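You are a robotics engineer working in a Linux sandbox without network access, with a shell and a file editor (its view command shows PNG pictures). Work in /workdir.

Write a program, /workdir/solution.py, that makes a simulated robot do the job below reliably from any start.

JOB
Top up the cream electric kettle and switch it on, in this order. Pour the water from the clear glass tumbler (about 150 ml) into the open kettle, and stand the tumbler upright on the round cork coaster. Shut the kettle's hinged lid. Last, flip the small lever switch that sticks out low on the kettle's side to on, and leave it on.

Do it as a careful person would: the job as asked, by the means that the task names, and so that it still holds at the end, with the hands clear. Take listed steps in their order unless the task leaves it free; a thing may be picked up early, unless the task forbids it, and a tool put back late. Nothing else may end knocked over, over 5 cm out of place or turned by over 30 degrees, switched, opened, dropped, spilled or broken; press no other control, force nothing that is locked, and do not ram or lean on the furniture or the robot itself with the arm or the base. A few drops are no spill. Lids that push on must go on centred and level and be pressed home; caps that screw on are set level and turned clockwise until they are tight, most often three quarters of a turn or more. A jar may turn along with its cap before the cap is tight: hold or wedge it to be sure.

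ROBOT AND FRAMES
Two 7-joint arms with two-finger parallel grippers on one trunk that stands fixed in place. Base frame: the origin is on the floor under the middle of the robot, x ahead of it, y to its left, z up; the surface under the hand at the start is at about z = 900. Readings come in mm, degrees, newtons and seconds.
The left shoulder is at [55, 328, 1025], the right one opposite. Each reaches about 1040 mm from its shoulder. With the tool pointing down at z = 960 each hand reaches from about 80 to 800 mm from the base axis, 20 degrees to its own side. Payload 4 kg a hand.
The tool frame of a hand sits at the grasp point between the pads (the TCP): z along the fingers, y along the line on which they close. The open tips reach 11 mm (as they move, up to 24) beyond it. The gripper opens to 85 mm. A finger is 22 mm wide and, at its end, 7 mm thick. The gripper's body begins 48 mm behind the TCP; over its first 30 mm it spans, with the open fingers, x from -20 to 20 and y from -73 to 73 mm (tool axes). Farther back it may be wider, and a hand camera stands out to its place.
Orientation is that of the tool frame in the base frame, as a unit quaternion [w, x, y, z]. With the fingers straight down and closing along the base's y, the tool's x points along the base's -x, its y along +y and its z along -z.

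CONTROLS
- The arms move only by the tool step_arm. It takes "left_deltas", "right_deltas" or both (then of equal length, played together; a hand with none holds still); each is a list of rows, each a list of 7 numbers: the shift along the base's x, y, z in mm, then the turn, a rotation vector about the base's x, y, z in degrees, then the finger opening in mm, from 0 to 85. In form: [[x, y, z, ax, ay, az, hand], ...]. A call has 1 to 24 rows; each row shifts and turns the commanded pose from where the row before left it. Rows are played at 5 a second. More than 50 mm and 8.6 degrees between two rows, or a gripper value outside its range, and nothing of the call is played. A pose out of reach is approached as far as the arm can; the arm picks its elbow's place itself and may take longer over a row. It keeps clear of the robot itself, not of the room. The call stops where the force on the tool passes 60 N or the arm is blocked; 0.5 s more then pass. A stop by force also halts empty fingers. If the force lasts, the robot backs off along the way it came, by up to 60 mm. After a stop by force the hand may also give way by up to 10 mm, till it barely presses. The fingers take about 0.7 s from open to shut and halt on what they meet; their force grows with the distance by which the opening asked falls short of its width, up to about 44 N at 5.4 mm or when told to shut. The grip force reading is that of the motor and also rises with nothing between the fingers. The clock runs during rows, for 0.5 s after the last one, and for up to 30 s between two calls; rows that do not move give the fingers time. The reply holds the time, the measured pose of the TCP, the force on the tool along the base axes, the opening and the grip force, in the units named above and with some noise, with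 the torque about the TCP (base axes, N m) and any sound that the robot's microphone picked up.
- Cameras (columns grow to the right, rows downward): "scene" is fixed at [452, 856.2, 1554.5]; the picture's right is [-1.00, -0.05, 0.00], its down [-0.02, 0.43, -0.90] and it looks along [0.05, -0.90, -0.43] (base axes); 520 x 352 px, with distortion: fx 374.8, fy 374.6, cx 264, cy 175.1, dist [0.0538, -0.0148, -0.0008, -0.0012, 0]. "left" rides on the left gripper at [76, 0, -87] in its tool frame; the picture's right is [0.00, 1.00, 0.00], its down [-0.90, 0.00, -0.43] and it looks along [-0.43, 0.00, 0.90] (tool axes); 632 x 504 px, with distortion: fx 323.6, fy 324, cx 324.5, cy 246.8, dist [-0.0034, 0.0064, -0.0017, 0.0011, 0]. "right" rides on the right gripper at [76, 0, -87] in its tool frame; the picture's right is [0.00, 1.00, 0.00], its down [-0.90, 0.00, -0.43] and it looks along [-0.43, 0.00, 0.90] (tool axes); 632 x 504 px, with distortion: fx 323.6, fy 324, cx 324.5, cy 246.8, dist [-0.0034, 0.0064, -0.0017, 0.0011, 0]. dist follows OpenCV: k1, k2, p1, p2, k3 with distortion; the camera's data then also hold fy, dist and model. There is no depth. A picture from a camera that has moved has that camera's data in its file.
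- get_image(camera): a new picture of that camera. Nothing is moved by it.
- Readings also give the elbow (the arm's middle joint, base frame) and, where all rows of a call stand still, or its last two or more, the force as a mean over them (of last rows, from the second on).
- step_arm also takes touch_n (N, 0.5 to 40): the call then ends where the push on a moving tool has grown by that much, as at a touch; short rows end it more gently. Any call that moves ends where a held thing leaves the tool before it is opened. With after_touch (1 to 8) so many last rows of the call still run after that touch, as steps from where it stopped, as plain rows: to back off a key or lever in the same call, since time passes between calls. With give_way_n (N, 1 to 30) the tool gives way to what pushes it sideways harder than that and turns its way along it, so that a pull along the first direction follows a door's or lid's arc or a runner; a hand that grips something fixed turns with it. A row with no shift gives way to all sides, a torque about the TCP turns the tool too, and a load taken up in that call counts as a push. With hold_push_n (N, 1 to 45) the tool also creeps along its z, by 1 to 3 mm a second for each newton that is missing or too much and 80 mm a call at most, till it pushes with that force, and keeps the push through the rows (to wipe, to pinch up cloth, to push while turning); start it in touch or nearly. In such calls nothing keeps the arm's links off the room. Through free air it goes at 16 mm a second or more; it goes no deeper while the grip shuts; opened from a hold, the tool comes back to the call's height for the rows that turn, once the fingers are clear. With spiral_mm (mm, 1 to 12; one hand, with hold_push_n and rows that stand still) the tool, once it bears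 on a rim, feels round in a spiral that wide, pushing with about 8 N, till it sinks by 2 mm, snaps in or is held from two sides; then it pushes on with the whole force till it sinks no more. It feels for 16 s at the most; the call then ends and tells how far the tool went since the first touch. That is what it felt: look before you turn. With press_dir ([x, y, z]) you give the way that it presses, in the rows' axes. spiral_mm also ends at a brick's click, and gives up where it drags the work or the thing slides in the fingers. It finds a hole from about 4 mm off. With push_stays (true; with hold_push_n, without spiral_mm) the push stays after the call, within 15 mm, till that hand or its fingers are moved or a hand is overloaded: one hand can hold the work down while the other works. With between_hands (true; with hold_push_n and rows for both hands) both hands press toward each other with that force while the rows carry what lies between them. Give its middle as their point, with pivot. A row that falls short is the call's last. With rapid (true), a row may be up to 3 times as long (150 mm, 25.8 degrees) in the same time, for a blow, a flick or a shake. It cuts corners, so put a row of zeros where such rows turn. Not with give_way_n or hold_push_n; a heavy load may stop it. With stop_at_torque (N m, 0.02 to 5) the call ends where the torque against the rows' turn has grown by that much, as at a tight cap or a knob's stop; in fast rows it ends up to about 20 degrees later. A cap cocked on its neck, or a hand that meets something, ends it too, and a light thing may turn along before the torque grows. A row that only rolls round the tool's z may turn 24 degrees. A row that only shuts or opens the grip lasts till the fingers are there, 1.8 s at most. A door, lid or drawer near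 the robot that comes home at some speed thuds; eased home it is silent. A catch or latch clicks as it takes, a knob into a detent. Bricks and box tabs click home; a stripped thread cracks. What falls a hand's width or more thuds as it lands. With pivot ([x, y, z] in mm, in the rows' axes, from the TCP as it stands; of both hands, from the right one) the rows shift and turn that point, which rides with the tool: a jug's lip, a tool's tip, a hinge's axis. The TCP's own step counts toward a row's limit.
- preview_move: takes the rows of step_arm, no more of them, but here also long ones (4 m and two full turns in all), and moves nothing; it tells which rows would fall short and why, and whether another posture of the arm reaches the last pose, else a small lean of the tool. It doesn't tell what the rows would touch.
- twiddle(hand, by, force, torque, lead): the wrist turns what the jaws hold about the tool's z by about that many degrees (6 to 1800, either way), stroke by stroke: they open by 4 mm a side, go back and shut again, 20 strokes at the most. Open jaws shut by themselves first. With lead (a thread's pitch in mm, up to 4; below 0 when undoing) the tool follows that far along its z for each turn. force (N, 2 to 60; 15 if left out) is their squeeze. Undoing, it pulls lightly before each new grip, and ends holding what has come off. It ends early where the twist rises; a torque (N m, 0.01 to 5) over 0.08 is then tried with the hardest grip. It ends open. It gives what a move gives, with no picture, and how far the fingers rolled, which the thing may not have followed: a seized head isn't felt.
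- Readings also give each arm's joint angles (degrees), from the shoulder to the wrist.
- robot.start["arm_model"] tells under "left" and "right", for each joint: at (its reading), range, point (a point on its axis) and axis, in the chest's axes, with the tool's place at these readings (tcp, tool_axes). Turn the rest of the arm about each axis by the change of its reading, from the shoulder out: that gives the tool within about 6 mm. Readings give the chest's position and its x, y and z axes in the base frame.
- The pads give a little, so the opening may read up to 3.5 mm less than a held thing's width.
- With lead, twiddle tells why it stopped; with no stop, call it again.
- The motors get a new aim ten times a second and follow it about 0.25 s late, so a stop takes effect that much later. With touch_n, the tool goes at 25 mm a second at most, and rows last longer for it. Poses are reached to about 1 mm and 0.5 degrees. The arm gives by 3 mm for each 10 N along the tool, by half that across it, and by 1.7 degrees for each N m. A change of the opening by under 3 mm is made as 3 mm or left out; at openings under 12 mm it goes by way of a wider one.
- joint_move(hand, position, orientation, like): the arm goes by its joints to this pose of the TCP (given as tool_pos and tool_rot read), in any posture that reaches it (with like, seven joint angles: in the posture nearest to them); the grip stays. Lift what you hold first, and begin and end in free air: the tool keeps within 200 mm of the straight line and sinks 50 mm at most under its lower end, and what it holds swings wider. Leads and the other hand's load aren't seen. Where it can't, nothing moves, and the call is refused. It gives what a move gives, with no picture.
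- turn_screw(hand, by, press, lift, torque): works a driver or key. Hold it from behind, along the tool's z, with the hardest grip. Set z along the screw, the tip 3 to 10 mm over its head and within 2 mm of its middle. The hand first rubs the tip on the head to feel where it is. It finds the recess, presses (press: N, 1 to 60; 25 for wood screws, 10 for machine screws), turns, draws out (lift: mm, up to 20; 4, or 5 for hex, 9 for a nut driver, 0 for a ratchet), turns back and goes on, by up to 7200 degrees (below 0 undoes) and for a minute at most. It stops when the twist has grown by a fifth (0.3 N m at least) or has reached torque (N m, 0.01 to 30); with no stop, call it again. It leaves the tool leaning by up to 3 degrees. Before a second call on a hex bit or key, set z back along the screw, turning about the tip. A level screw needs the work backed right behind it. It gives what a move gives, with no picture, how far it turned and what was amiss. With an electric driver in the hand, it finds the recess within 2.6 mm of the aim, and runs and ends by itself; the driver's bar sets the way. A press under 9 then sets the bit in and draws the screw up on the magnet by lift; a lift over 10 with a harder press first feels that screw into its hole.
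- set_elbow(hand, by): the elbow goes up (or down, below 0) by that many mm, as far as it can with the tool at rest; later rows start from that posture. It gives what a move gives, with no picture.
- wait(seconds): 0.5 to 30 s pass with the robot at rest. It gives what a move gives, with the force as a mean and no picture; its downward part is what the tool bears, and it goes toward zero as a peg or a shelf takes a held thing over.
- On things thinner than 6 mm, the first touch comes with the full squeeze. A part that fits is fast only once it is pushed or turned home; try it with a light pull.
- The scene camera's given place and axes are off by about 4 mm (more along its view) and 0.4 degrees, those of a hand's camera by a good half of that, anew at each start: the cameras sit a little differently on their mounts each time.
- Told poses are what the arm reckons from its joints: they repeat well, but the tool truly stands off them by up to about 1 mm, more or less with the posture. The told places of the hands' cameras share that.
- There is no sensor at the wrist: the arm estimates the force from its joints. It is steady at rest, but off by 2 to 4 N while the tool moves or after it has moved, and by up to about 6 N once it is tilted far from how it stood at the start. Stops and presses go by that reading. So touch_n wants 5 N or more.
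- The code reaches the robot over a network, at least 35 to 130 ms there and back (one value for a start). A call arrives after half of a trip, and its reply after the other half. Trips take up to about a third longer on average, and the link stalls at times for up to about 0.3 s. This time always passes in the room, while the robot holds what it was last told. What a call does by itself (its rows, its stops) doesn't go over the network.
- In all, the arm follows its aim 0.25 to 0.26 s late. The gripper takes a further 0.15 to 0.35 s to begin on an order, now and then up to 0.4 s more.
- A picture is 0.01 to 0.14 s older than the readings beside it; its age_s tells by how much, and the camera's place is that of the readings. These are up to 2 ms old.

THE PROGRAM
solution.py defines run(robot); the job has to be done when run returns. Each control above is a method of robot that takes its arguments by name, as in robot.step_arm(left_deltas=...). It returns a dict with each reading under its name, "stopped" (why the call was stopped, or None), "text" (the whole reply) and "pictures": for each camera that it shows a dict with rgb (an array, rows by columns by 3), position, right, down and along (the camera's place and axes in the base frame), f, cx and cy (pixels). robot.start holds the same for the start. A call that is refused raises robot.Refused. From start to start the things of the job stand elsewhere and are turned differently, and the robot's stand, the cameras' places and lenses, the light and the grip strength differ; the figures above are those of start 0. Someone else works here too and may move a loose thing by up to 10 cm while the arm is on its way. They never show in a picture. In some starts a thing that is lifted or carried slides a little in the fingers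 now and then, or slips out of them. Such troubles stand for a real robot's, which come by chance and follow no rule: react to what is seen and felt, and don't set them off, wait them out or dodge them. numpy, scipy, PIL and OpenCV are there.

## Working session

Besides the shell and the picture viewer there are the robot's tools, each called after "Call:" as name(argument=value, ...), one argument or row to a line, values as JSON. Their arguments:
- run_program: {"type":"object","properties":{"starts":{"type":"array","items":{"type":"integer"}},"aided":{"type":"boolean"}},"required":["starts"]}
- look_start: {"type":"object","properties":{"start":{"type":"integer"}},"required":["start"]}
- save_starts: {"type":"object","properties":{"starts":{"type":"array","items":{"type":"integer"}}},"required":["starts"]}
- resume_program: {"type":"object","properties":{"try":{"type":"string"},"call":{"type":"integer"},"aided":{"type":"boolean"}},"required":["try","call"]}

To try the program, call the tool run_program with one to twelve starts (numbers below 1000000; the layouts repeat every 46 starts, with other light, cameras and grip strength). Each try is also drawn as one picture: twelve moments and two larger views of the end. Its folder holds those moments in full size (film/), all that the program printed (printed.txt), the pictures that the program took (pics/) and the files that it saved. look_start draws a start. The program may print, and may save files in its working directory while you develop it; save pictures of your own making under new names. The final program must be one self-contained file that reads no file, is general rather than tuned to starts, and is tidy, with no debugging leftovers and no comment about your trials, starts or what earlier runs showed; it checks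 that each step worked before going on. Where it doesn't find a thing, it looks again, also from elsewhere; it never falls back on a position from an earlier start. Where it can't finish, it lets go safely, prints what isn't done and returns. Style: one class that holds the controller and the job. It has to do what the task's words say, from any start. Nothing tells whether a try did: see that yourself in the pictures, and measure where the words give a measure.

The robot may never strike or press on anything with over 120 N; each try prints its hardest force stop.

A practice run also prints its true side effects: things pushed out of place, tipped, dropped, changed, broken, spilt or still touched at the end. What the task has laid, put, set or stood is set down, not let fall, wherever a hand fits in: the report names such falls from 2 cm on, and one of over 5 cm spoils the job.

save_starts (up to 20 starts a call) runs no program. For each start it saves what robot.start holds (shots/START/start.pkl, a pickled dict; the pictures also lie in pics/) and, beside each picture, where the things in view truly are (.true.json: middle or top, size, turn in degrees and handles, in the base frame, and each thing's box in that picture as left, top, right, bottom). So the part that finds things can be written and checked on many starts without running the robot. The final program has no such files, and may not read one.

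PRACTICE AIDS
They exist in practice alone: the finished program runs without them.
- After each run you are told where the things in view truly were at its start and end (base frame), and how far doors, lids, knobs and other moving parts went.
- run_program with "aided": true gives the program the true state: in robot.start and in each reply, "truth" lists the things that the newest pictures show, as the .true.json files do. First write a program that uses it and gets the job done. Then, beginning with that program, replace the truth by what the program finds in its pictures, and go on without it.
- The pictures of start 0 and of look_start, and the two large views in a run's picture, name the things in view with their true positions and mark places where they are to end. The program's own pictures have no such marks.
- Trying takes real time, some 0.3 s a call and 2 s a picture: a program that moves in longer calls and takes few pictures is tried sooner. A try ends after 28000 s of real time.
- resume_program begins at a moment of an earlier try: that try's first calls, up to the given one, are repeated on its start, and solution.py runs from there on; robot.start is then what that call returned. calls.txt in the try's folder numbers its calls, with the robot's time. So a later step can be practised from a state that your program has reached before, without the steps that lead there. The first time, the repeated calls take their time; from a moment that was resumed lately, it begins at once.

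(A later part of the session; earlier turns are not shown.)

View /workdir/dev/m1.png

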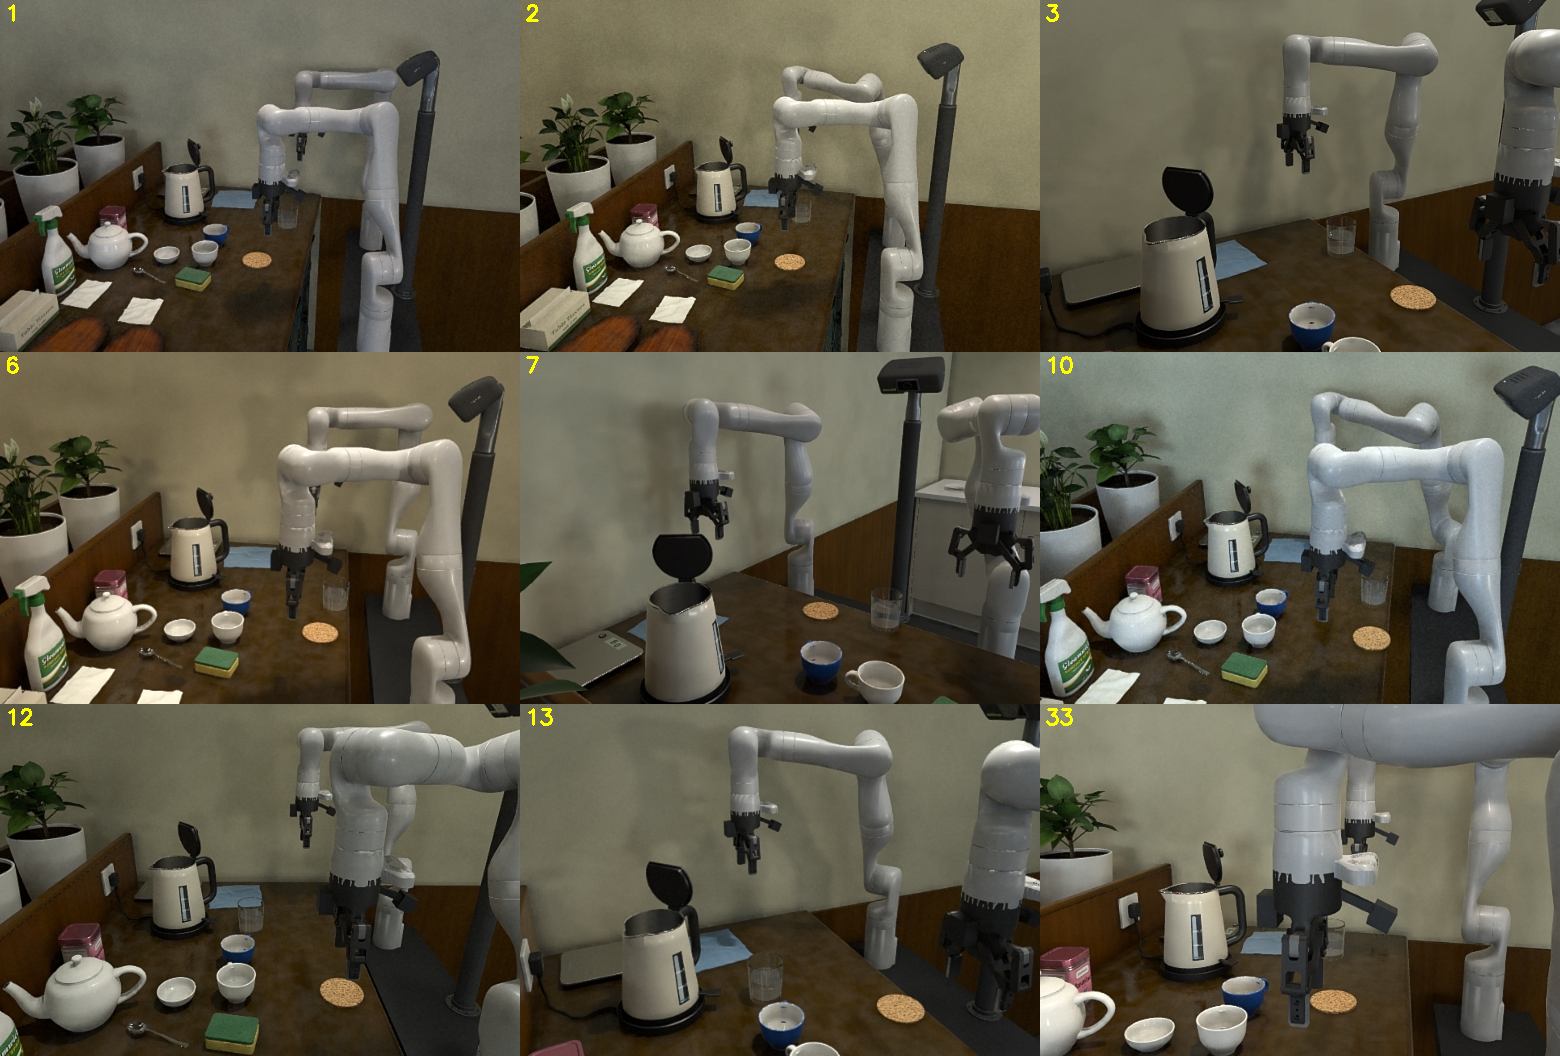

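View /workdir/dev/m2.png

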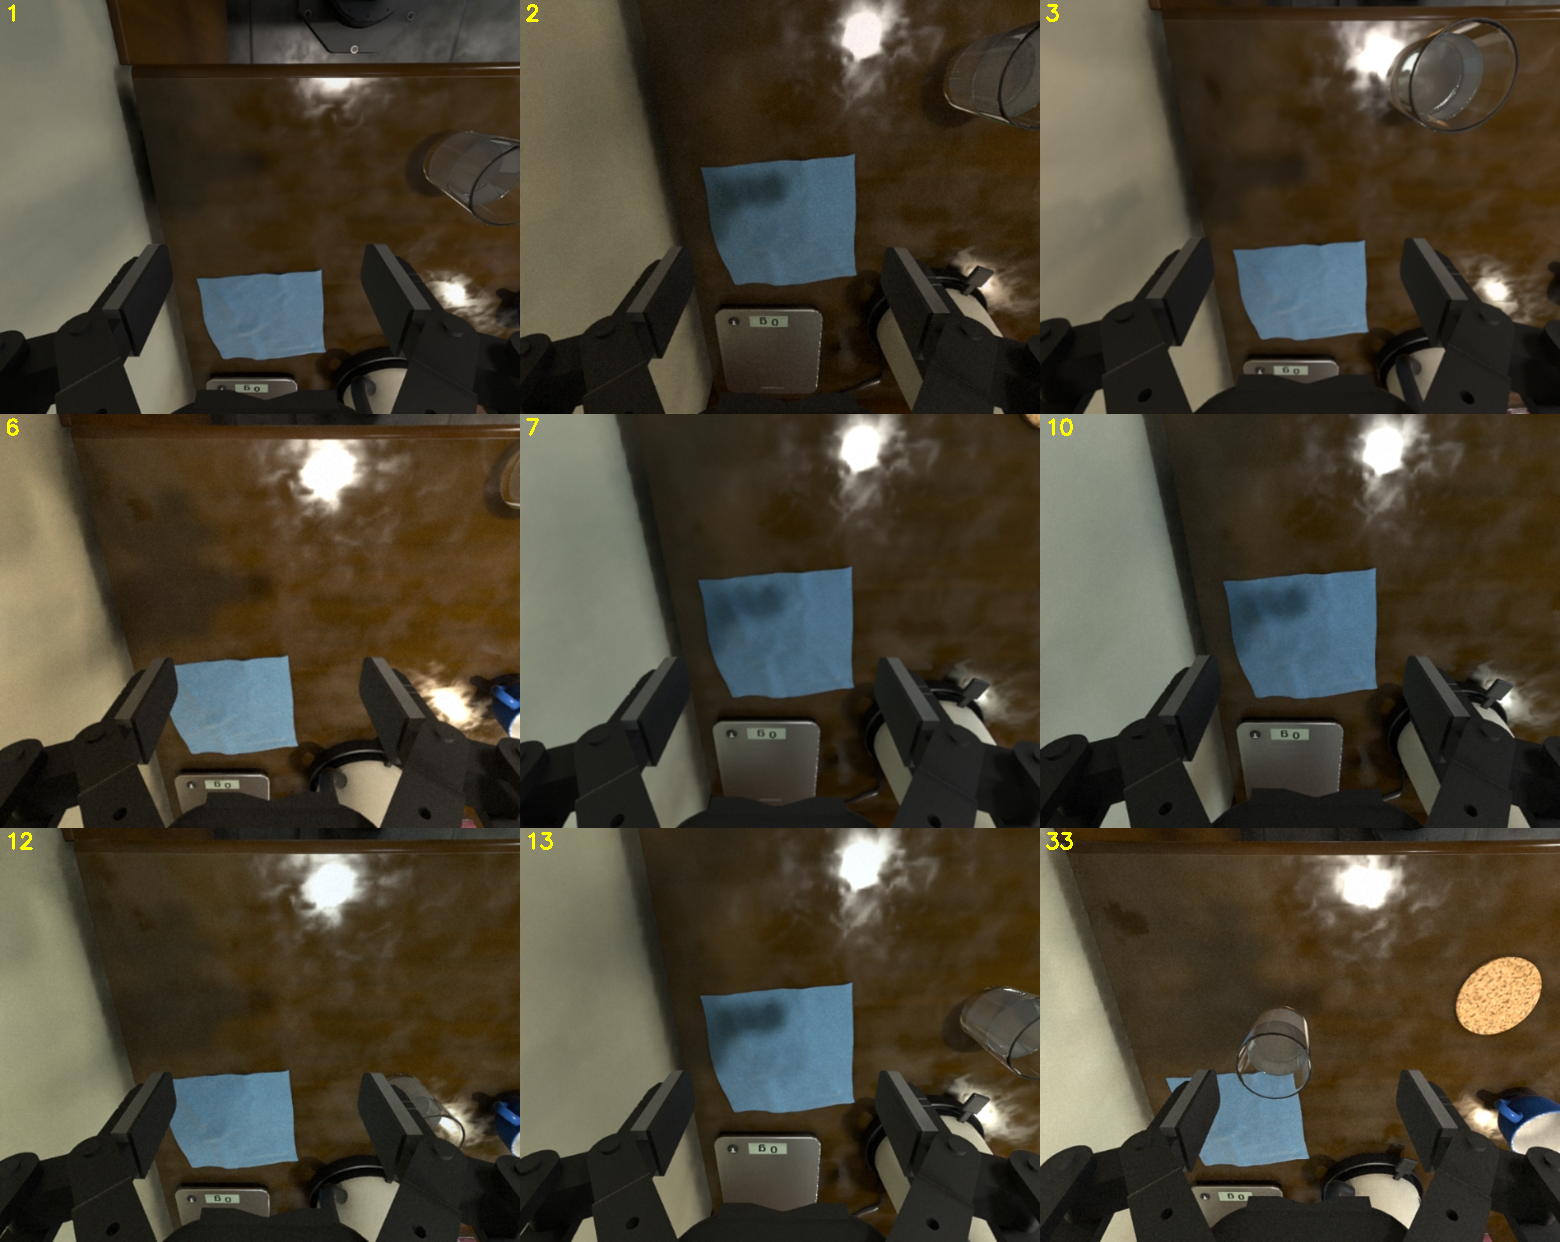

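```bash
cd /workdir && python3 - <<'E'
import pickle,json,os,numpy as np
np.set_printoptions(precision=1,suppress=True,linewidth=200)
for s in range(36):
    st=pickle.load(open(f'shots/{s}/start.pkl','rb'))
    p=st['pictures']
    print(s,st['left_tool_pos'],st['right_tool_pos'],st['right_tool_rot'],st['right_joint angles'],st['chest position'][2],p['scene']['position'],p['scene']['f'],p['right']['f'])
T={}
for s in (2,7,10):
  for c in ('scene','left','right'):
    for t in json.load(open(f'shots/{s}/pics/000_{c}.true.json'))['things']:
        T[(t['name'],str(t.get('centre')))]=t
for k,t in T.items():
    if t['name'] not in('tumbler','coaster'): print({a:b for a,b in t.items() if a not in('box','own_corners','corners')})
import cv2
ims=[]
for s,(x,y) in ((3,(80,150)),(13,(70,140)),(7,(90,160))):
    st=pickle.load(open(f'shots/{s}/start.pkl','rb'))
    im=st['pictures']['scene']['rgb'][:,:,::-1][y:y+190,x:x+150]
    im=(255*(im/255.)**0.6).astype(np.uint8)
    ims.append(cv2.resize(im,None,fx=3.4,fy=3.4,interpolation=cv2.INTER_CUBIC))
cv2.imwrite('dev/m1.png',np.hstack(ims))
E
```

```text
0 [373.4, 335.0, 1129.2] [373.0, -335.2, 1129.2] [-0.001, 0.0, 1.0, -0.001] [80.8, -7.4, 74.2, 92.9, 7.1, 89.2, 173.2] 1024.7 [ 452.   856.2 1554.5] 374.8 323.6
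1 [373.9, 335.2, 1130.0] [372.9, -335.9, 1129.2] [-0.001, 0.0, 1.0, -0.001] [80.7, -7.4, 74.1, 93.0, 7.3, 89.2, 173.2] 1024.8 [ 148.1 1539.2 1736.7] 467.1 323.6
2 [373.9, 335.4, 1129.7] [498.4, -335.0, 1129.6] [0.0, 0.0, 1.0, 0.0] [36.9, 23.3, 61.3, 72.0, -20.4, 95.9, -159.9] 1024.7 [ 117.4 1509.6 1702. ] 467.1 323.6
3 [373.6, 335.5, 1129.0] [373.0, -335.5, 1129.4] [-0.001, 0.001, 1.0, 0.001] [-108.3, -18.7, -79.3, 89.8, -18.5, 93.7, -151.8] 1024.8 [ 974.1  745.5 1471.8] 463.5 323.6
4 [373.7, 335.2, 1129.4] [373.4, -335.6, 1129.0] [0.0, 0.0, 1.0, 0.0] [-108.3, -18.8, -79.3, 89.9, -18.5, 93.6, -151.7] 1024.8 [ 476.   971.1 1381.7] 351.9 323.6
5 [374.3, 336.1, 1129.6] [373.8, -334.8, 1128.9] [0.0, -0.002, 1.0, 0.001] [-108.3, -18.7, -79.5, 89.8, -18.6, 93.6, -151.6] 1024.8 [ 457.8 1192.1 1575.9] 467.1 323.6
6 [373.9, 335.4, 1129.7] [373.2, -335.3, 1129.3] [-0.001, 0.0, 1.0, 0.0] [80.8, -7.4, 74.3, 92.9, 7.1, 89.2, 173.3] 1024.8 [ 297.4 1237.9 1650.1] 467.1 323.6
7 [373.6, 335.4, 1129.6] [498.8, -335.2, 1129.4] [0.0, 0.0, 1.0, 0.0] [36.9, 23.3, 61.3, 72.0, -20.4, 95.8, -159.9] 1024.8 [1235.1  480.2 1461.7] 417.4 323.6
8 [373.3, 335.7, 1129.3] [373.7, -335.7, 1129.1] [0.0, 0.0, 1.0, 0.001] [-108.3, -18.7, -79.4, 89.9, -18.5, 93.6, -151.6] 1024.8 [ 253.9 1546.2 1877.4] 467.1 323.6
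9 [373.8, 335.6, 1129.8] [373.5, -335.4, 1129.0] [0.0, 0.0, 1.0, 0.001] [-108.3, -18.8, -79.3, 89.9, -18.5, 93.6, -151.6] 1024.8 [ 497.6  931.8 1428.4] 416.1 323.6
10 [373.4, 334.9, 1129.5] [499.0, -335.1, 1129.6] [0.001, 0.0, 1.0, 0.0] [37.0, 23.3, 61.3, 72.0, -20.4, 95.8, -159.9] 1024.6 [ 239.5 1178.2 1691.9] 467.1 323.6
11 [373.4, 335.5, 1129.6] [498.9, -335.3, 1129.6] [0.001, 0.0, 1.0, 0.0] [37.0, 23.3, 61.3, 72.0, -20.4, 95.8, -159.9] 1025.0 [ 384.3 1251.3 1528.5] 467.1 323.6
12 [374.1, 335.4, 1129.8] [373.4, -335.2, 1129.3] [-0.001, 0.001, 1.0, 0.0] [80.7, -7.4, 74.2, 92.9, 7.1, 89.2, 173.1] 1024.8 [ 510.   851.4 1481.2] 368.8 323.6
13 [373.3, 335.6, 1128.9] [498.9, -335.1, 1129.4] [0.0, 0.0, 1.0, 0.0] [36.9, 23.3, 61.3, 72.0, -20.4, 95.8, -159.9] 1025.0 [ 870.3  763.2 1509.9] 461.7 323.6
14 [373.5, 335.5, 1129.7] [499.6, -335.1, 1129.4] [0.001, 0.0, 1.0, -0.001] [37.0, 23.4, 61.4, 72.0, -20.5, 95.8, -160.0] 1025.0 [ 282.7 1182.2 1710.9] 467.1 323.6
15 [373.4, 334.7, 1129.0] [373.5, -335.6, 1129.6] [0.001, -0.001, 1.0, 0.001] [-107.8, -17.8, -80.1, 89.9, -17.7, 93.1, -152.7] 1024.7 [ 357.5  875.2 1377.8] 383.7 323.6
16 [374.4, 335.7, 1129.4] [373.6, -335.7, 1129.3] [0.0, 0.001, 1.0, 0.0] [80.7, -7.4, 74.3, 92.9, 7.1, 89.1, 173.2] 1024.7 [ 534.8  845.2 1496.4] 378.1 323.6
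17 [373.4, 335.8, 1129.4] [499.1, -335.0, 1129.8] [0.001, 0.0, 1.0, 0.0] [37.0, 23.3, 61.3, 72.0, -20.4, 95.8, -159.9] 1024.9 [ 949.1  842.1 1375.9] 429.6 323.6
18 [373.8, 335.3, 1129.7] [498.9, -335.1, 1129.8] [0.001, 0.0, 1.0, 0.0] [37.0, 23.3, 61.3, 72.0, -20.4, 95.8, -159.9] 1024.8 [ 276.4 1237.8 1534.8] 467.1 323.6
19 [373.6, 334.8, 1129.3] [373.6, -335.0, 1128.9] [0.0, 0.001, 1.0, 0.001] [80.8, -7.3, 74.4, 92.9, 7.0, 89.1, 173.2] 1024.8 [ 293.4  882.6 1374.8] 320.0 323.6
20 [373.3, 334.7, 1129.2] [373.3, -335.6, 1129.0] [0.0, 0.0, 1.0, 0.001] [-108.3, -18.8, -79.3, 89.9, -18.5, 93.6, -151.6] 1024.9 [ 455.6  881.6 1417.6] 377.3 323.6
21 [373.9, 335.2, 1129.6] [373.5, -334.9, 1129.5] [0.0, 0.001, 1.0, 0.002] [80.8, -7.4, 74.3, 92.9, 7.0, 89.1, 173.2] 1024.8 [1078.5  658.1 1552. ] 430.1 323.6
22 [373.2, 334.7, 1129.7] [373.7, -335.4, 1129.4] [0.0, 0.0, 1.0, 0.0] [80.7, -7.4, 74.2, 92.9, 7.1, 89.1, 173.2] 1024.8 [ 334.4  924.7 1319. ] 397.6 323.6
23 [374.1, 335.9, 1129.4] [373.4, -335.8, 1129.2] [0.0, 0.0, 1.0, 0.0] [-107.8, -18.0, -80.0, 89.9, -17.7, 93.2, -152.7] 1024.8 [ 340.5  908.  1408.5] 366.8 323.6
24 [372.9, 336.0, 1128.8] [373.3, -336.2, 1129.0] [-0.001, 0.001, 1.0, 0.001] [-108.4, -18.8, -79.3, 89.9, -18.5, 93.6, -151.7] 1024.8 [1033.7 1156.  1407.8] 467.1 323.6
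25 [373.9, 335.0, 1130.1] [373.3, -335.4, 1129.0] [-0.001, 0.0, 1.0, 0.0] [80.7, -7.4, 74.2, 93.0, 7.1, 89.1, 173.3] 1025.0 [ 433.6  906.  1385.7] 394.5 323.6
26 [373.9, 334.2, 1129.5] [373.5, -335.3, 1129.3] [0.0, 0.0, 1.0, 0.0] [80.7, -7.4, 74.2, 92.9, 7.1, 89.1, 173.2] 1025.1 [ 121.1 1244.9 1537.8] 467.1 323.6
27 [373.6, 335.5, 1129.5] [373.2, -335.1, 1129.0] [0.0, -0.001, 1.0, 0.001] [-107.8, -17.9, -80.1, 89.9, -17.7, 93.2, -152.7] 1024.9 [ 169.9 1183.8 1483.5] 467.1 323.6
28 [373.8, 335.6, 1129.5] [373.2, -335.3, 1128.8] [0.0, 0.001, 1.0, 0.002] [-107.8, -18.0, -79.9, 90.0, -17.9, 93.2, -152.6] 1024.9 [ 916.3  773.7 1468.5] 467.1 323.6
29 [373.6, 335.0, 1129.4] [373.4, -335.9, 1128.7] [0.0, 0.002, 1.0, 0.001] [-108.3, -18.8, -79.3, 89.9, -18.6, 93.5, -151.8] 1024.9 [1246.3  551.5 1420.2] 408.6 323.6
30 [373.8, 334.8, 1129.7] [373.4, -335.0, 1128.9] [-0.001, -0.002, 1.0, -0.001] [-107.9, -18.1, -80.2, 89.9, -17.7, 93.2, -152.6] 1024.8 [ 726.  1625.  1695.3] 467.1 323.6
31 [373.8, 335.6, 1129.4] [373.8, -335.2, 1129.3] [0.001, 0.0, 1.0, 0.0] [80.8, -7.4, 74.2, 92.9, 7.1, 89.1, 173.2] 1024.8 [1331.4  335.1 1493.7] 420.2 323.6
32 [374.1, 335.2, 1128.9] [373.6, -335.2, 1129.4] [0.0, 0.0, 1.0, 0.001] [-107.8, -17.9, -80.0, 89.9, -17.8, 93.2, -152.7] 1024.8 [ 312.9  903.8 1436.4] 327.0 323.6
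33 [373.7, 335.9, 1129.3] [373.4, -335.5, 1129.1] [0.0, 0.0, 1.0, 0.0] [80.7, -7.4, 74.2, 92.9, 7.1, 89.1, 173.2] 1024.9 [ 282.3  820.2 1371.5] 462.4 323.6
34 [373.2, 335.4, 1129.4] [498.9, -334.9, 1130.1] [0.001, -0.001, 1.0, -0.001] [37.0, 23.3, 61.3, 72.0, -20.4, 95.9, -159.9] 1024.9 [1538.7  580.5 1628.6] 467.1 323.6
35 [373.3, 335.6, 1129.4] [498.8, -335.5, 1129.5] [0.0, 0.0, 1.0, -0.001] [36.9, 23.4, 61.3, 72.0, -20.4, 95.8, -159.9] 1024.8 [1140.1  620.9 1424.4] 424.9 323.6
{'name': 'electric kettle', 'centre': [746.0, -140.0, 1014.0], 'size': [219.0, 156.0, 196.0], 'yaw': -140.0, 'tilt': 0, 'foot_top_z': [916.0, 1112.0], 'handles': [[674.0, -200.0, 1029.0]]}
{'name': 'kettle lid', 'centre': [729.0, -155.0, 1172.0], 'handles': [[713.0, -168.0, 1192.0]], 'moves': 'turns', 'axis': [0.64, -0.77, 0.0], 'pivot': [723.0, -160.0, 1115.0], 'now': 82.0, 'shut_open': [0.0, 82.0]}
{'name': 'kettle switch', 'centre': [665.0, -82.0, 938.0], 'handles': [[661.0, -80.0, 942.0]], 'moves': 'turns', 'axis': [-0.34, -0.94, 0.0], 'pivot': [702.0, -95.0, 938.0], 'now': 0.0, 'shut_open': [0.0, 14.0]}
{'name': 'blue cloth', 'centre': [614.0, -339.0, 901.0], 'top_z': 906.0, 'lies_open': 0.95}
{'name': 'sponge', 'centre': [570.0, 335.0, 916.0], 'top_z': 932.0}
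{'name': 'teacup', 'centre': [575.0, 200.0, 931.0], 'size': [112.0, 86.0, 62.0], 'yaw': -70.0, 'tilt': 0, 'foot_top_z': [900.0, 962.0], 'handles': [[593.0, 151.0, 940.0]]}
{'name': 'kitchen scale tare button', 'centre': [774.0, -420.0, 919.0], 'handles': [[774.0, -420.0, 921.0]], 'moves': 'slides', 'axis': [0.0, 0.0, -1.0], 'now': -0.0, 'shut_open': [0.0, 2.0]}
{'name': 'teacup', 'centre': [570.0, 70.0, 931.0], 'size': [112.0, 86.0, 62.0], 'yaw': -120.0, 'tilt': 0, 'foot_top_z': [900.0, 962.0], 'handles': [[544.0, 25.0, 940.0]]}
{'name': 'creased tissue', 'centre': [667.0, 496.0, 902.0], 'top_z': 907.0, 'lies_open': 1.0}
{'name': 'tea drawer', 'centre': [456.0, 235.0, 746.0], 'handles': [[247.0, 235.0, 810.0]], 'moves': 'slides', 'axis': [-1.0, 0.0, 0.0], 'now': -0.0, 'shut_open': [0.0, 370.0]}
{'name': 'kettle base', 'centre': [770.0, -120.0, 911.0], 'size': [179.0, 179.0, 23.0], 'yaw': -140.0, 'tilt': 0, 'foot_top_z': [900.0, 923.0]}
{'name': 'dip dish', 'centre': [705.0, 220.0, 915.0], 'size': [85.0, 83.0, 30.0], 'yaw': -90.0, 'tilt': 0, 'foot_top_z': [900.0, 930.0]}
{'name': 'kitchen scale', 'centre': [860.0, -365.0, 909.0], 'size': [170.0, 220.0, 18.0], 'yaw': -90.0, 'tilt': 0, 'foot_top_z': [900.0, 918.0]}
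{'name': 'teaspoon', 'centre': [720.0, 330.0, 907.0], 'size': [140.0, 29.0, 14.0], 'yaw': -20.0, 'tilt': 0, 'foot_top_z': [900.0, 914.0], 'handles': [[702.0, 337.0, 907.0]]}
```

View /workdir/dev/m1.png

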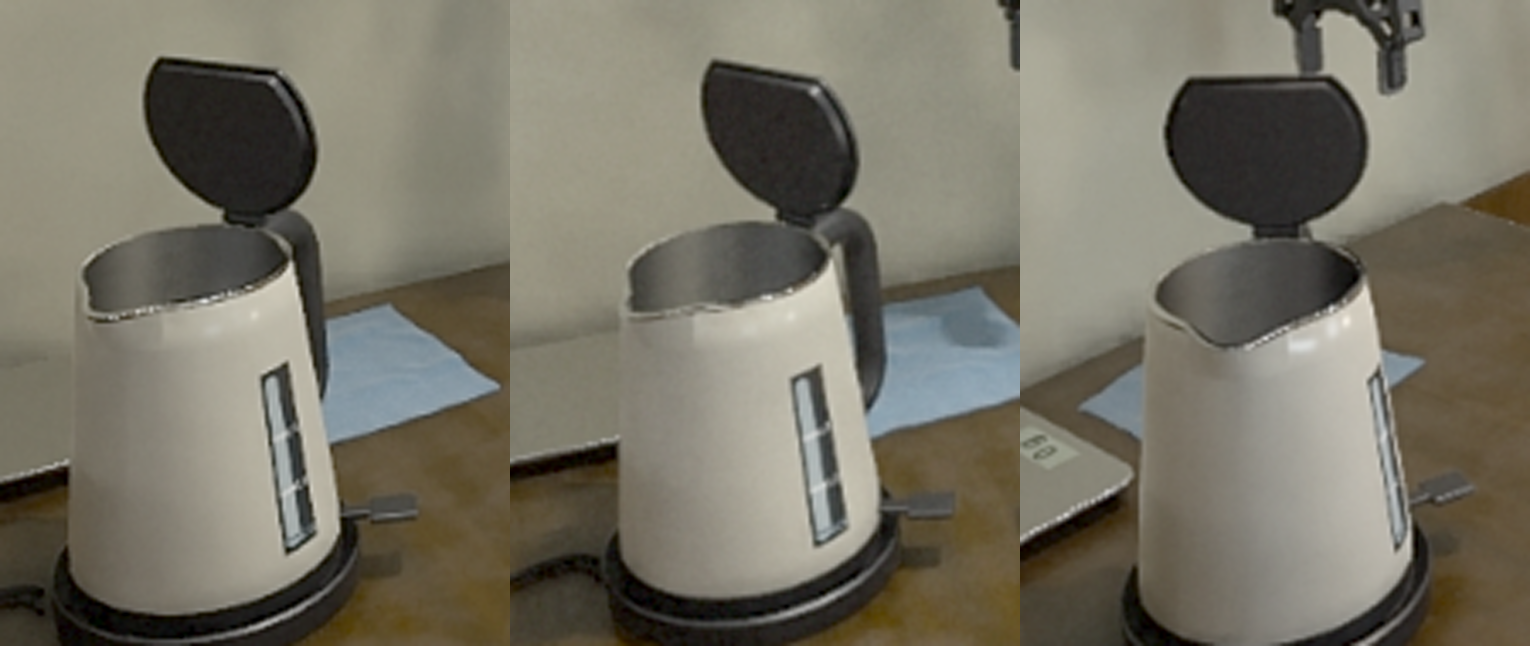

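```bash
cd /workdir && cat > dev/kin.py <<'E'
import numpy as np, pickle
from scipy.spatial.transform import Rotation as Rot
def rot(a,deg):
    a=np.asarray(a,float); a=a/np.linalg.norm(a); t=np.radians(deg)
    K=np.array([[0,-a[2],a[1]],[a[2],0,-a[0]],[-a[1],a[0],0]])
    return np.eye(3)+np.sin(t)*K+(1-np.cos(t))*K@K
class Arm:
    def __init__(s,st,h):
        m=st['arm_model'][h]; s.at=np.array(m['at']); s.P=np.array(m['point'])+np.array(st['chest position']); s.A=np.array(m['axis'])
        s.tcp=np.array(m['tcp'])+np.array(st['chest position']); s.R=np.array(m['tool_axes']).T; s.rng=np.array(m['range'])
    def fk(s,q):
        R=np.eye(3);t=np.zeros(3);ps=[];ax=[]
        for i in range(7):
            ps.append(R@s.P[i]+t); ax.append(R@s.A[i])
            r=rot(s.A[i],q[i]-s.at[i]); t=t+R@(s.P[i]-r@s.P[i]); R=R@r
        return R@s.tcp+t,R@s.R,np.array(ps),np.array(ax)
    def ik(s,p,R,q0,n=60,qref=None):
        q=np.array(q0,float)
        for it in range(n):
            x,Rx,ps,ax=s.fk(q)
            e=np.r_[(p-x)/300,Rot.from_matrix(R@Rx.T).as_rotvec()]
            J=np.vstack([np.cross(ax,x-ps).T/300,ax.T])
            Ji=J.T@np.linalg.inv(J@J.T+1e-3*np.eye(6))
            d=Ji@e
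            if qref is not None and it<n-10: d+=(np.eye(7)-Ji@J)@np.radians(qref-q)*0.2
            d*=min(1,0.4/max(1e-9,np.abs(d).max()))
            q=np.clip(q+np.degrees(d),s.rng[:,0],s.rng[:,1])
            if qref is None and np.linalg.norm(e)<1e-3: break
        return q,np.linalg.norm(e)*300
def side(head,pitch):
    h,p=np.radians([head,pitch])
    z=np.array([np.cos(h)*np.cos(p),np.sin(h)*np.cos(p),-np.sin(p)])
    x=np.array([np.cos(h)*np.sin(p),np.sin(h)*np.sin(p),np.cos(p)])
    return np.column_stack([x,np.cross(z,x),z])
E
cat > dev/t1.py <<'E'
import sys; sys.path.insert(0,'dev')
from kin import *
np.set_printoptions(precision=0,suppress=True,linewidth=200)
for s in (0,3,2):
  st=pickle.load(open(f'shots/{s}/start.pkl','rb'))
  for h in ('left','right'):
    a=Arm(st,h); x,R,ps,ax=a.fk(np.zeros(7)); print(s,h,x,np.round(R,1).tolist(),np.round(ax).astype(int).tolist())
st=pickle.load(open('shots/0/start.pkl','rb'))
a=Arm(st,'left')
rng=np.random.default_rng(0)
def sols(a,p,R,n=25):
    out=[]
    for i in range(n):
        q0=rng.uniform(a.rng[:,0],a.rng[:,1])*np.array([.5,.7,.5,1,.9,.8,.9]); q0[1]=abs(q0[1])
        q,e=a.ik(np.array(p,float),R,q0)
        if e<1:
            el=a.fk(q)[2][3]; out.append((el[2],q,el))
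    out.sort(key=lambda t:-t[0]); return out
for p,hd in (((378,-251,950),-60),((289,99,950),-90),((290,315,956),-90),((290,315,956),-120),((449,-370,950),-60),((280,-50,950),-80),((548,-77,950),-70),((860,-130,1180),-40)):
    print(p,hd)
    for z,q,el in sols(a,p,side(hd,25))[:4]: print('    ',q,el)
E
python3 dev/t1.py; python3 - <<'E'
import pickle,cv2,numpy as np
ims=[]
for s,(x,y) in ((33,(190,130)),(12,(250,140)),(7,(390,110))):
    st=pickle.load(open(f'/workdir/shots/{s}/start.pkl','rb'))
    im=st['pictures']['scene']['rgb'][:,:,::-1][y:y+200,x:x+190]
    im=(255*(im/255.)**0.5).astype(np.uint8)
    ims.append(cv2.resize(im,None,fx=3,fy=3,interpolation=cv2.INTER_CUBIC))
cv2.imwrite('/workdir/dev/m1.png',np.hstack(ims))
E
```

```text
0 left [  60.  329. 2069.] [[-1.0, -0.0, 0.0], [0.0, -1.0, -0.0], [0.0, -0.0, 1.0]] [[0, 0, -1], [0, 1, 0], [0, 0, 1], [0, 1, 0], [0, 0, 1], [0, 1, 0], [0, 0, 1]]
0 right [  60. -329. 2069.] [[-1.0, 0.0, -0.0], [-0.0, -1.0, 0.0], [-0.0, 0.0, 1.0]] [[0, 0, 1], [0, 1, 0], [0, 0, -1], [0, 1, 0], [0, 0, -1], [0, 1, 0], [0, 0, -1]]
3 left [  60.  329. 2069.] [[-1.0, -0.0, -0.0], [0.0, -1.0, -0.0], [-0.0, -0.0, 1.0]] [[0, 0, -1], [0, 1, 0], [0, 0, 1], [0, 1, 0], [0, 0, 1], [0, 1, 0], [0, 0, 1]]
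3 right [  60. -329. 2069.] [[-1.0, 0.0, -0.0], [-0.0, -1.0, 0.0], [-0.0, 0.0, 1.0]] [[0, 0, 1], [0, 1, 0], [0, 0, -1], [0, 1, 0], [0, 0, -1], [0, 1, 0], [0, 0, -1]]
2 left [  60.  329. 2069.] [[-1.0, -0.0, 0.0], [0.0, -1.0, -0.0], [0.0, -0.0, 1.0]] [[0, 0, -1], [0, 1, 0], [0, 0, 1], [0, 1, 0], [0, 0, 1], [0, 1, 0], [0, 0, 1]]
2 right [  60. -329. 2069.] [[-1.0, -0.0, 0.0], [0.0, -1.0, -0.0], [0.0, -0.0, 1.0]] [[0, 0, 1], [0, 1, 0], [0, 0, -1], [0, 1, 0], [0, 0, -1], [0, 1, 0], [0, 0, -1]]
(378, -251, 950) -60
     [  59.   36.   -4.  119.  175.   40. -175.] [ 191.  119. 1364.]
     [  73.   36.   16.  119. -175.   40.  168.] [ 138.   91. 1362.]
     [  73.   36.   16.  119. -175.   40.  168.] [ 138.   91. 1362.]
     [  44.   39.  -26.  118.  164.   42. -155.] [ 255.  151. 1352.]
(289, 99, 950) -90
     [-35.  33. -30. 145. 106. -51. -11.] [ 241.  464. 1380.]
     [-156.  -41. -121.  144.  113. -101.    4.] [ 308.  202. 1340.]
     [-58.  54. -70. 144. -57.  18. 145.] [ 233.  621. 1275.]
     [-59.  58. -75. 144. -46.  14. 133.] [ 235.  639. 1250.]
(290, 315, 956) -90
     [-49.  33.   0. 124. 143. -83. -15.] [ 206.  508. 1377.]
     [-37.  34.  16. 125. -39.  88. 172.] [ 243.  477. 1374.]
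     [-37.  34.  17. 125. 141. -88.  -8.] [ 244.  475. 1374.]
     [-34.  34.  21. 125. 140. -90.  -6.] [ 253.  468. 1372.]
(290, 315, 956) -120
     [-33.  39.  -2. 108. 155. -94. -16.] [ 279.  479. 1351.]
     [-26.  39.   9. 109. -27.  97. 170.] [ 298.  450. 1351.]
     [-23.  39.  13. 109. 152. -98.  -8.] [ 304.  439. 1349.]
     [-19.  40.  18. 109. -29.  99. 175.] [ 314.  425. 1347.]
(449, -370, 950) -60
     [ 62.  47.   1.  90.  -2. -22.   1.] [ 210.   62. 1312.]
     [  60.   47.   -2.   90.  175.   22. -175.] [ 217.   65. 1312.]
     [  66.   47.    8.   91. -175.   22.  170.] [ 189.   50. 1311.]
     [  58.   47.   -5.   90.  172.   23. -170.] [ 227.   71. 1311.]
(280, -50, 950) -80
(548, -77, 950) -70
     [ 16.  39.  -6. 112.  67. -46. -28.] [ 315.  264. 1353.]
     [  43.   42.   34.  113. -116.   68.  140.] [ 273.  142. 1335.]
     [ -1.  43. -31. 111.  66. -32. -18.] [ 345.  340. 1334.]
     [  -2.   44.  -33.  111. -115.   30.  163.] [ 349.  349. 1330.]
(860, -130, 1180) -40
     [ 30.  53.  17.  32. -44.  37.  33.] [ 355.  168. 1277.]
     [ 30.  53.  18.  32. -44.  37.  33.] [ 355.  167. 1276.]
     [ 23.  53. -10.  31. -12.  33.  22.] [ 373.  203. 1276.]
     [ 21.  54. -18.  31.  -1.  33.  18.] [ 379.  213. 1273.]
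```

View /workdir/dev/m1.png

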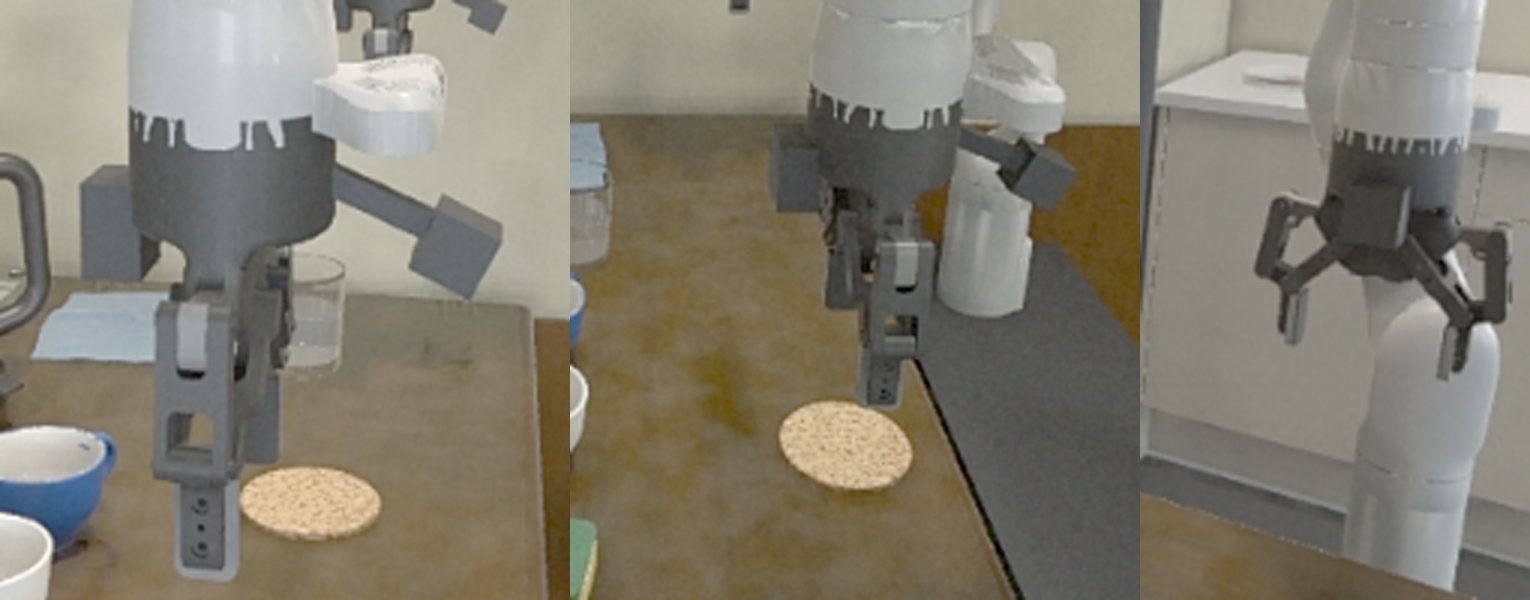

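```bash
cd /workdir && cat > dev/base.py <<'E'
import numpy as np, pickle, cv2, time
from scipy.spatial.transform import Rotation as Rot
np.set_printoptions(precision=1,suppress=True,linewidth=200)
def rot(a,deg):
    a=np.asarray(a,float); a=a/np.linalg.norm(a); t=np.radians(deg)
    K=np.array([[0,-a[2],a[1]],[a[2],0,-a[0]],[-a[1],a[0],0]])
    return np.eye(3)+np.sin(t)*K+(1-np.cos(t))*K@K
class Arm:
    def __init__(s,st,h):
        m=st['arm_model'][h]; s.at=np.array(m['at']); s.P=np.array(m['point'])+np.array(st['chest position']); s.A=np.array(m['axis'])
        s.tcp=np.array(m['tcp'])+np.array(st['chest position']); s.R=np.array(m['tool_axes']).T; s.rng=np.array(m['range'])
    def fk(s,q):
        R=np.eye(3);t=np.zeros(3);ps=[];ax=[]
        for i in range(7):
            ps.append(R@s.P[i]+t); ax.append(R@s.A[i])
            r=rot(s.A[i],q[i]-s.at[i]); t=t+R@(s.P[i]-r@s.P[i]); R=R@r
        return R@s.tcp+t,R@s.R,np.array(ps),np.array(ax)
    def ik(s,p,R,q0,n=60,qref=None):
        q=np.array(q0,float)
        for it in range(n):
            x,Rx,ps,ax=s.fk(q)
            e=np.r_[(p-x)/300,Rot.from_matrix(R@Rx.T).as_rotvec()]
            J=np.vstack([np.cross(ax,x-ps).T/300,ax.T])
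            Ji=J.T@np.linalg.inv(J@J.T+1e-3*np.eye(6))
            d=Ji@e
            if qref is not None and it<n-10: d+=(np.eye(7)-Ji@J)@np.radians(qref-q)*0.2
            d*=min(1,0.4/max(1e-9,np.abs(d).max()))
            q=np.clip(q+np.degrees(d),s.rng[:,0],s.rng[:,1])
            if qref is None and np.linalg.norm(e)<1e-3: break
        return q,np.linalg.norm(e)*300
def side(head,pitch):
    h,p=np.radians([head,pitch])
    z=np.array([np.cos(h)*np.cos(p),np.sin(h)*np.cos(p),-np.sin(p)])
    x=np.array([np.cos(h)*np.sin(p),np.sin(h)*np.sin(p),np.cos(p)])
    return np.column_stack([x,np.cross(z,x),z])
def quat(R):
    x,y,z,w=Rot.from_matrix(R).as_quat(); return [float(w),float(x),float(y),float(z)]
class B:
    def __init__(s,robot):
        s.r=robot; s.s=dict(robot.start); s.w={'left':85.,'right':85.}; s.n=0
    def take(s,r,tag='',h='left',full=False):
        s.s.update(r)
        if full: print(tag,r['text'],list(r.keys()),list(r.get('pictures',{})))
        else: print(tag,'t',r['t'],'p',r.get(h+'_tool_pos'),'q',np.array(r.get(h+'_joint angles',[0])).round().astype(int).tolist(),'F',r.get(h+'_contact_force'),'w',r.get(h+'_width'),r.get(h+'_finger_force'),'el',r.get(h+'_elbow'),r['stopped'] or '',r.get('sound',''))
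        return r
    def pose(s,h):
        w,x,y,z=s.s[h+'_tool_rot']; return np.array(s.s[h+'_tool_pos']),Rot.from_quat([x,y,z,w]).as_matrix()
    def rows(s,h,way,mm=30,deg=6,w=None):
        p,R=s.pose(h); out=[]
        if w is not None: s.w[h]=w
        for p1,R1 in way:
            p1=np.array(p1,float); R1=R if R1 is None else R1
            rv=np.degrees(Rot.from_matrix(R1@R.T).as_rotvec()); n=int(max(1,np.ceil(np.linalg.norm(p1-p)/mm),np.ceil(np.linalg.norm(rv)/deg)))
            out+=[[*map(float,(p1-p)/n),*map(float,rv/n),float(s.w[h])]]*n; p,R=p1,R1
        return out
    def path(s,h,way,mm=30,deg=6,w=None,tag='mv',full=False,**k):
        rows=s.rows(h,way,mm,deg,w)
        for i in range(0,len(rows),24):
            r=s.take(s.r.step_arm(**{h+'_deltas':rows[i:i+24]},**k),tag,h,full)
            if r['stopped']: break
        return r
    def go(s,h,p,R=None,**k): return s.path(h,[(p,R)],**k)
    def jm(s,h,p,R,like=None,full=False):
        k={} if like is None else dict(like=[float(v) for v in like])
        try: return s.take(s.r.joint_move(hand=h,position=[float(v) for v in p],orientation=quat(R),**k),'jm',h,full)
        except s.r.Refused as e: print('REFUSED',e)
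    def snap(s,c,name):
        r=s.r.get_image(camera=c); p=dict(r['pictures'][c]); p['state']={k:v for k,v in s.s.items() if k not in('pictures','arm_model')}; p['truth']=r.get('truth')
        pickle.dump(p,open(f'{name}_{c}.pkl','wb')); return r
    def truth(s,name,key='centre'):
        for t in s.s['truth']:
            if t['name']==name and key in t: return t
E
cat dev/base.py > solution.py; cat >> solution.py <<'E'
def run(robot):
    b=B(robot); print(type(robot.start['truth']), str(robot.start['truth'])[:300])
    b.go('right',[373,-335,1330],full=True)
    r=b.snap('right','a'); print(r['text'],list(r.keys()))
    b.jm('left',[400,100,1280],side(-70,60),like=[10,0,0,90,30,30,0],full=True)
    b.snap('left','b'); b.snap('scene','b')
    print(robot.preview_move(left_deltas=[[0,0,-100,0,0,0,85],[800,0,0,0,0,0,85]]))
    b.go('left',[580,20,1300],side(-35,40))
    b.snap('left','c')
    b.go('left',[640,-20,1080],side(-25,30))
    b.snap('left','d'); b.snap('scene','d')
    b.go('left',[560,20,1300],side(-35,40))
    b.jm('right',[520,-280,1330],side(25,40),like=[10,0,0,90,0,30,0])
    b.snap('right','e'); b.snap('scene','e')
E
```

```text
(no output)
```

Call:
run_program(
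  starts=[3],
  aided=true,
)

```text
start 3: the program ran to its end; ended at 27 s after 15 calls; force stops 0; side effects: none; picture: runs/003_start3/film.png
truly, at the start (base frame, mm): tumbler middle [305.0, -217.0, 946.0], turned -121.0 degrees; electric kettle middle [746.0, -140.0, 1014.0], turned -140.0 degrees; coaster top [297.0, 58.0, 906.0], turned -123.0 degrees; kettle lid middle [729.0, -155.0, 1172.0], turned to 82.0 degrees (shut 0.0, open 82.0); kettle switch middle [665.0, -82.0, 938.0], turned to 0.0 degrees (shut 0.0, open 14.0); sponge middle [570.0, 335.0, 916.0]; teacup middle [575.0, 200.0, 931.0], turned -70.0 degrees; blue cloth middle [614.0, -339.0, 901.0], its own corners [[509.0, -255.0, 902.0], [526.0, -442.0, 902.0], [714.0, -416.0, 901.0], [693.0, -232.0, 902.0]], 95% lying open; coaster middle [297.0, 58.0, 903.0], turned -123.0 degrees; teacup middle [570.0, 70.0, 931.0], turned -120.0 degrees; creased tissue middle [667.0, 496.0, 902.0], its own corners [[617.0, 549.0, 903.0], [626.0, 437.0, 900.0], [718.0, 443.0, 902.0], [711.0, 554.0, 902.0]], 100% lying open; dip dish middle [705.0, 220.0, 915.0], turned -90.0 degrees; teaspoon middle [720.0, 330.0, 907.0], turned -20.0 degrees
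truly, at the end (base frame, mm): tumbler middle [305.0, -217.0, 946.0], turned -121.0 degrees; electric kettle middle [746.0, -140.0, 1014.0], turned -140.0 degrees; coaster top [297.0, 58.0, 906.0], turned -123.0 degrees; kettle lid middle [729.0, -155.0, 1172.0], turned to 82.0 degrees (shut 0.0, open 82.0); kettle switch middle [665.0, -82.0, 938.0], turned to 0.0 degrees (shut 0.0, open 14.0); teacup middle [570.0, 70.0, 931.0], turned -120.0 degrees; teacup middle [575.0, 200.0, 931.0], turned -70.0 degrees; blue cloth middle [614.0, -339.0, 901.0], its own corners [[509.0, -255.0, 902.0], [526.0, -442.0, 902.0], [714.0, -416.0, 901.0], [693.0, -232.0, 902.0]], 95% lying open
truly, parts that move: kettle lid turns from 0 (shut) to 82 (open) degrees: 82 at the start, 82 to 82 on the way, 82 at the end; kettle switch turns from 0 (shut) to 14 (open) degrees: 0 at the start, 0 to 0 on the way, 0 at the end
uld fall short: row 2 (row 2: joint 4 at its end (1 is at the shoulder); short by 489.0 mm and 0.0 degrees; no clear posture reaches the last pose from here)', 'left hand would fall short': 'row 2 (row 2: joint 4 at its end (1 is at the shoulder); short by 489.0 mm and 0.0 degrees; no clear posture reaches the last pose from here)', 'truth': [{'name': 'tumbler', 'centre': [305.0, -217.0, 946.0], 'size': [80.0, 78.0, 92.0], 'yaw': -121.0, 'tilt': 0, 'foot_top_z': [900.0, 992.0]}, {'name': 'electric kettle', 'centre': [746.0, -140.0, 1014.0], 'size': [219.0, 156.0, 196.0], 'yaw': -140.0, 'tilt': 0, 'foot_top_z': [916.0, 1112.0], 'handles': [[674.0, -200.0, 1029.0]]}, {'name': 'coaster', 'top': [297.0, 58.0, 906.0], 'size': [80.0, 80.0], 'yaw': -123.0}, {'name': 'kettle lid', 'centre': [729.0, -155.0, 1172.0], 'handles': [[713.0, -168.0, 1192.0]], 'moves': 'turns',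 'axis': [0.64, -0.77, 0.0], 'pivot': [723.0, -160.0, 1115.0], 'now': 82.0, 'shut_open': [0.0, 82.0]}, {'name': 'kettle switch', 'centre': [665.0, -82.0, 938.0], 'handles': [[661.0, -80.0, 942.0]], 'moves': 'turns', 'axis': [-0.34, -0.94, 0.0], 'pivot': [702.0, -95.0, 938.0], 'now': 0.0, 'shut_open': [0.0, 14.0]}, {'name': 'teacup', 'centre': [570.0, 70.0, 931.0], 'size': [112.0, 86.0, 62.0], 'yaw': -120.0, 'tilt': 0, 'foot_top_z': [900.0, 962.0], 'handles': [[544.0, 25.0, 940.0]]}, {'name': 'coaster', 'centre': [297.0, 58.0, 903.0], 'size': [100.0, 100.0, 6.0], 'yaw': -123.0, 'tilt': 0, 'foot_top_z': [900.0, 906.0]}, {'name': 'teacup', 'centre': [575.0, 200.0, 931.0], 'size': [112.0, 86.0, 62.0], 'yaw': -70.0, 'tilt': 0, 'foot_top_z': [900.0, 962.0], 'handles': [[593.0, 151.0, 940.0]]}, {'name': 'blue cloth', 'centre': [614.0, -339.0, 901.0], 'corners': [[714.0, -416.0, 901.0], [693.0, -232.0, 902.0], [509.0, -255.0, 902.0], [526.0, -442.0, 902.0]], 'top_z': 906.0, 'own_corners': [[509.0, -255.0, 902.0], [526.0, -442.0, 902.0], [714.0, -416.0, 901.0], [693.0, -232.0, 902.0]], 'lies_open': 0.95}], 'pictures': {}}
mv t 10.8 p [579.9, 19.6, 1300.0] q [26, 8, -2, 71, -7, 51, 9] F [-2.1, 1.1, 0.7] w 85.3 0.0 el [118.0, 308.1, 1441.0]  
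mv t 13.3 p [639.5, -20.6, 1080.7] q [56, 23, 28, 105, 12, -5, -23] F [-2.5, 0.4, 0.9] w 85.3 0.1 el [158.0, 196.2, 1411.9]  
mv t 15.9 p [560.6, 20.3, 1298.3] q [26, 6, -4, 74, -4, 51, 6] F [-0.1, 0.4, -0.5] w 85.3 0.0 el [102.0, 315.0, 1442.9]  
jm t 26.7 p [520.0, -280.3, 1330.0] q [25, -9, 28, 82, -20, 62, 32] F [0.4, -0.9, -0.1] w 85.3 0.1 el [3.0, -363.0, 1439.9]
```

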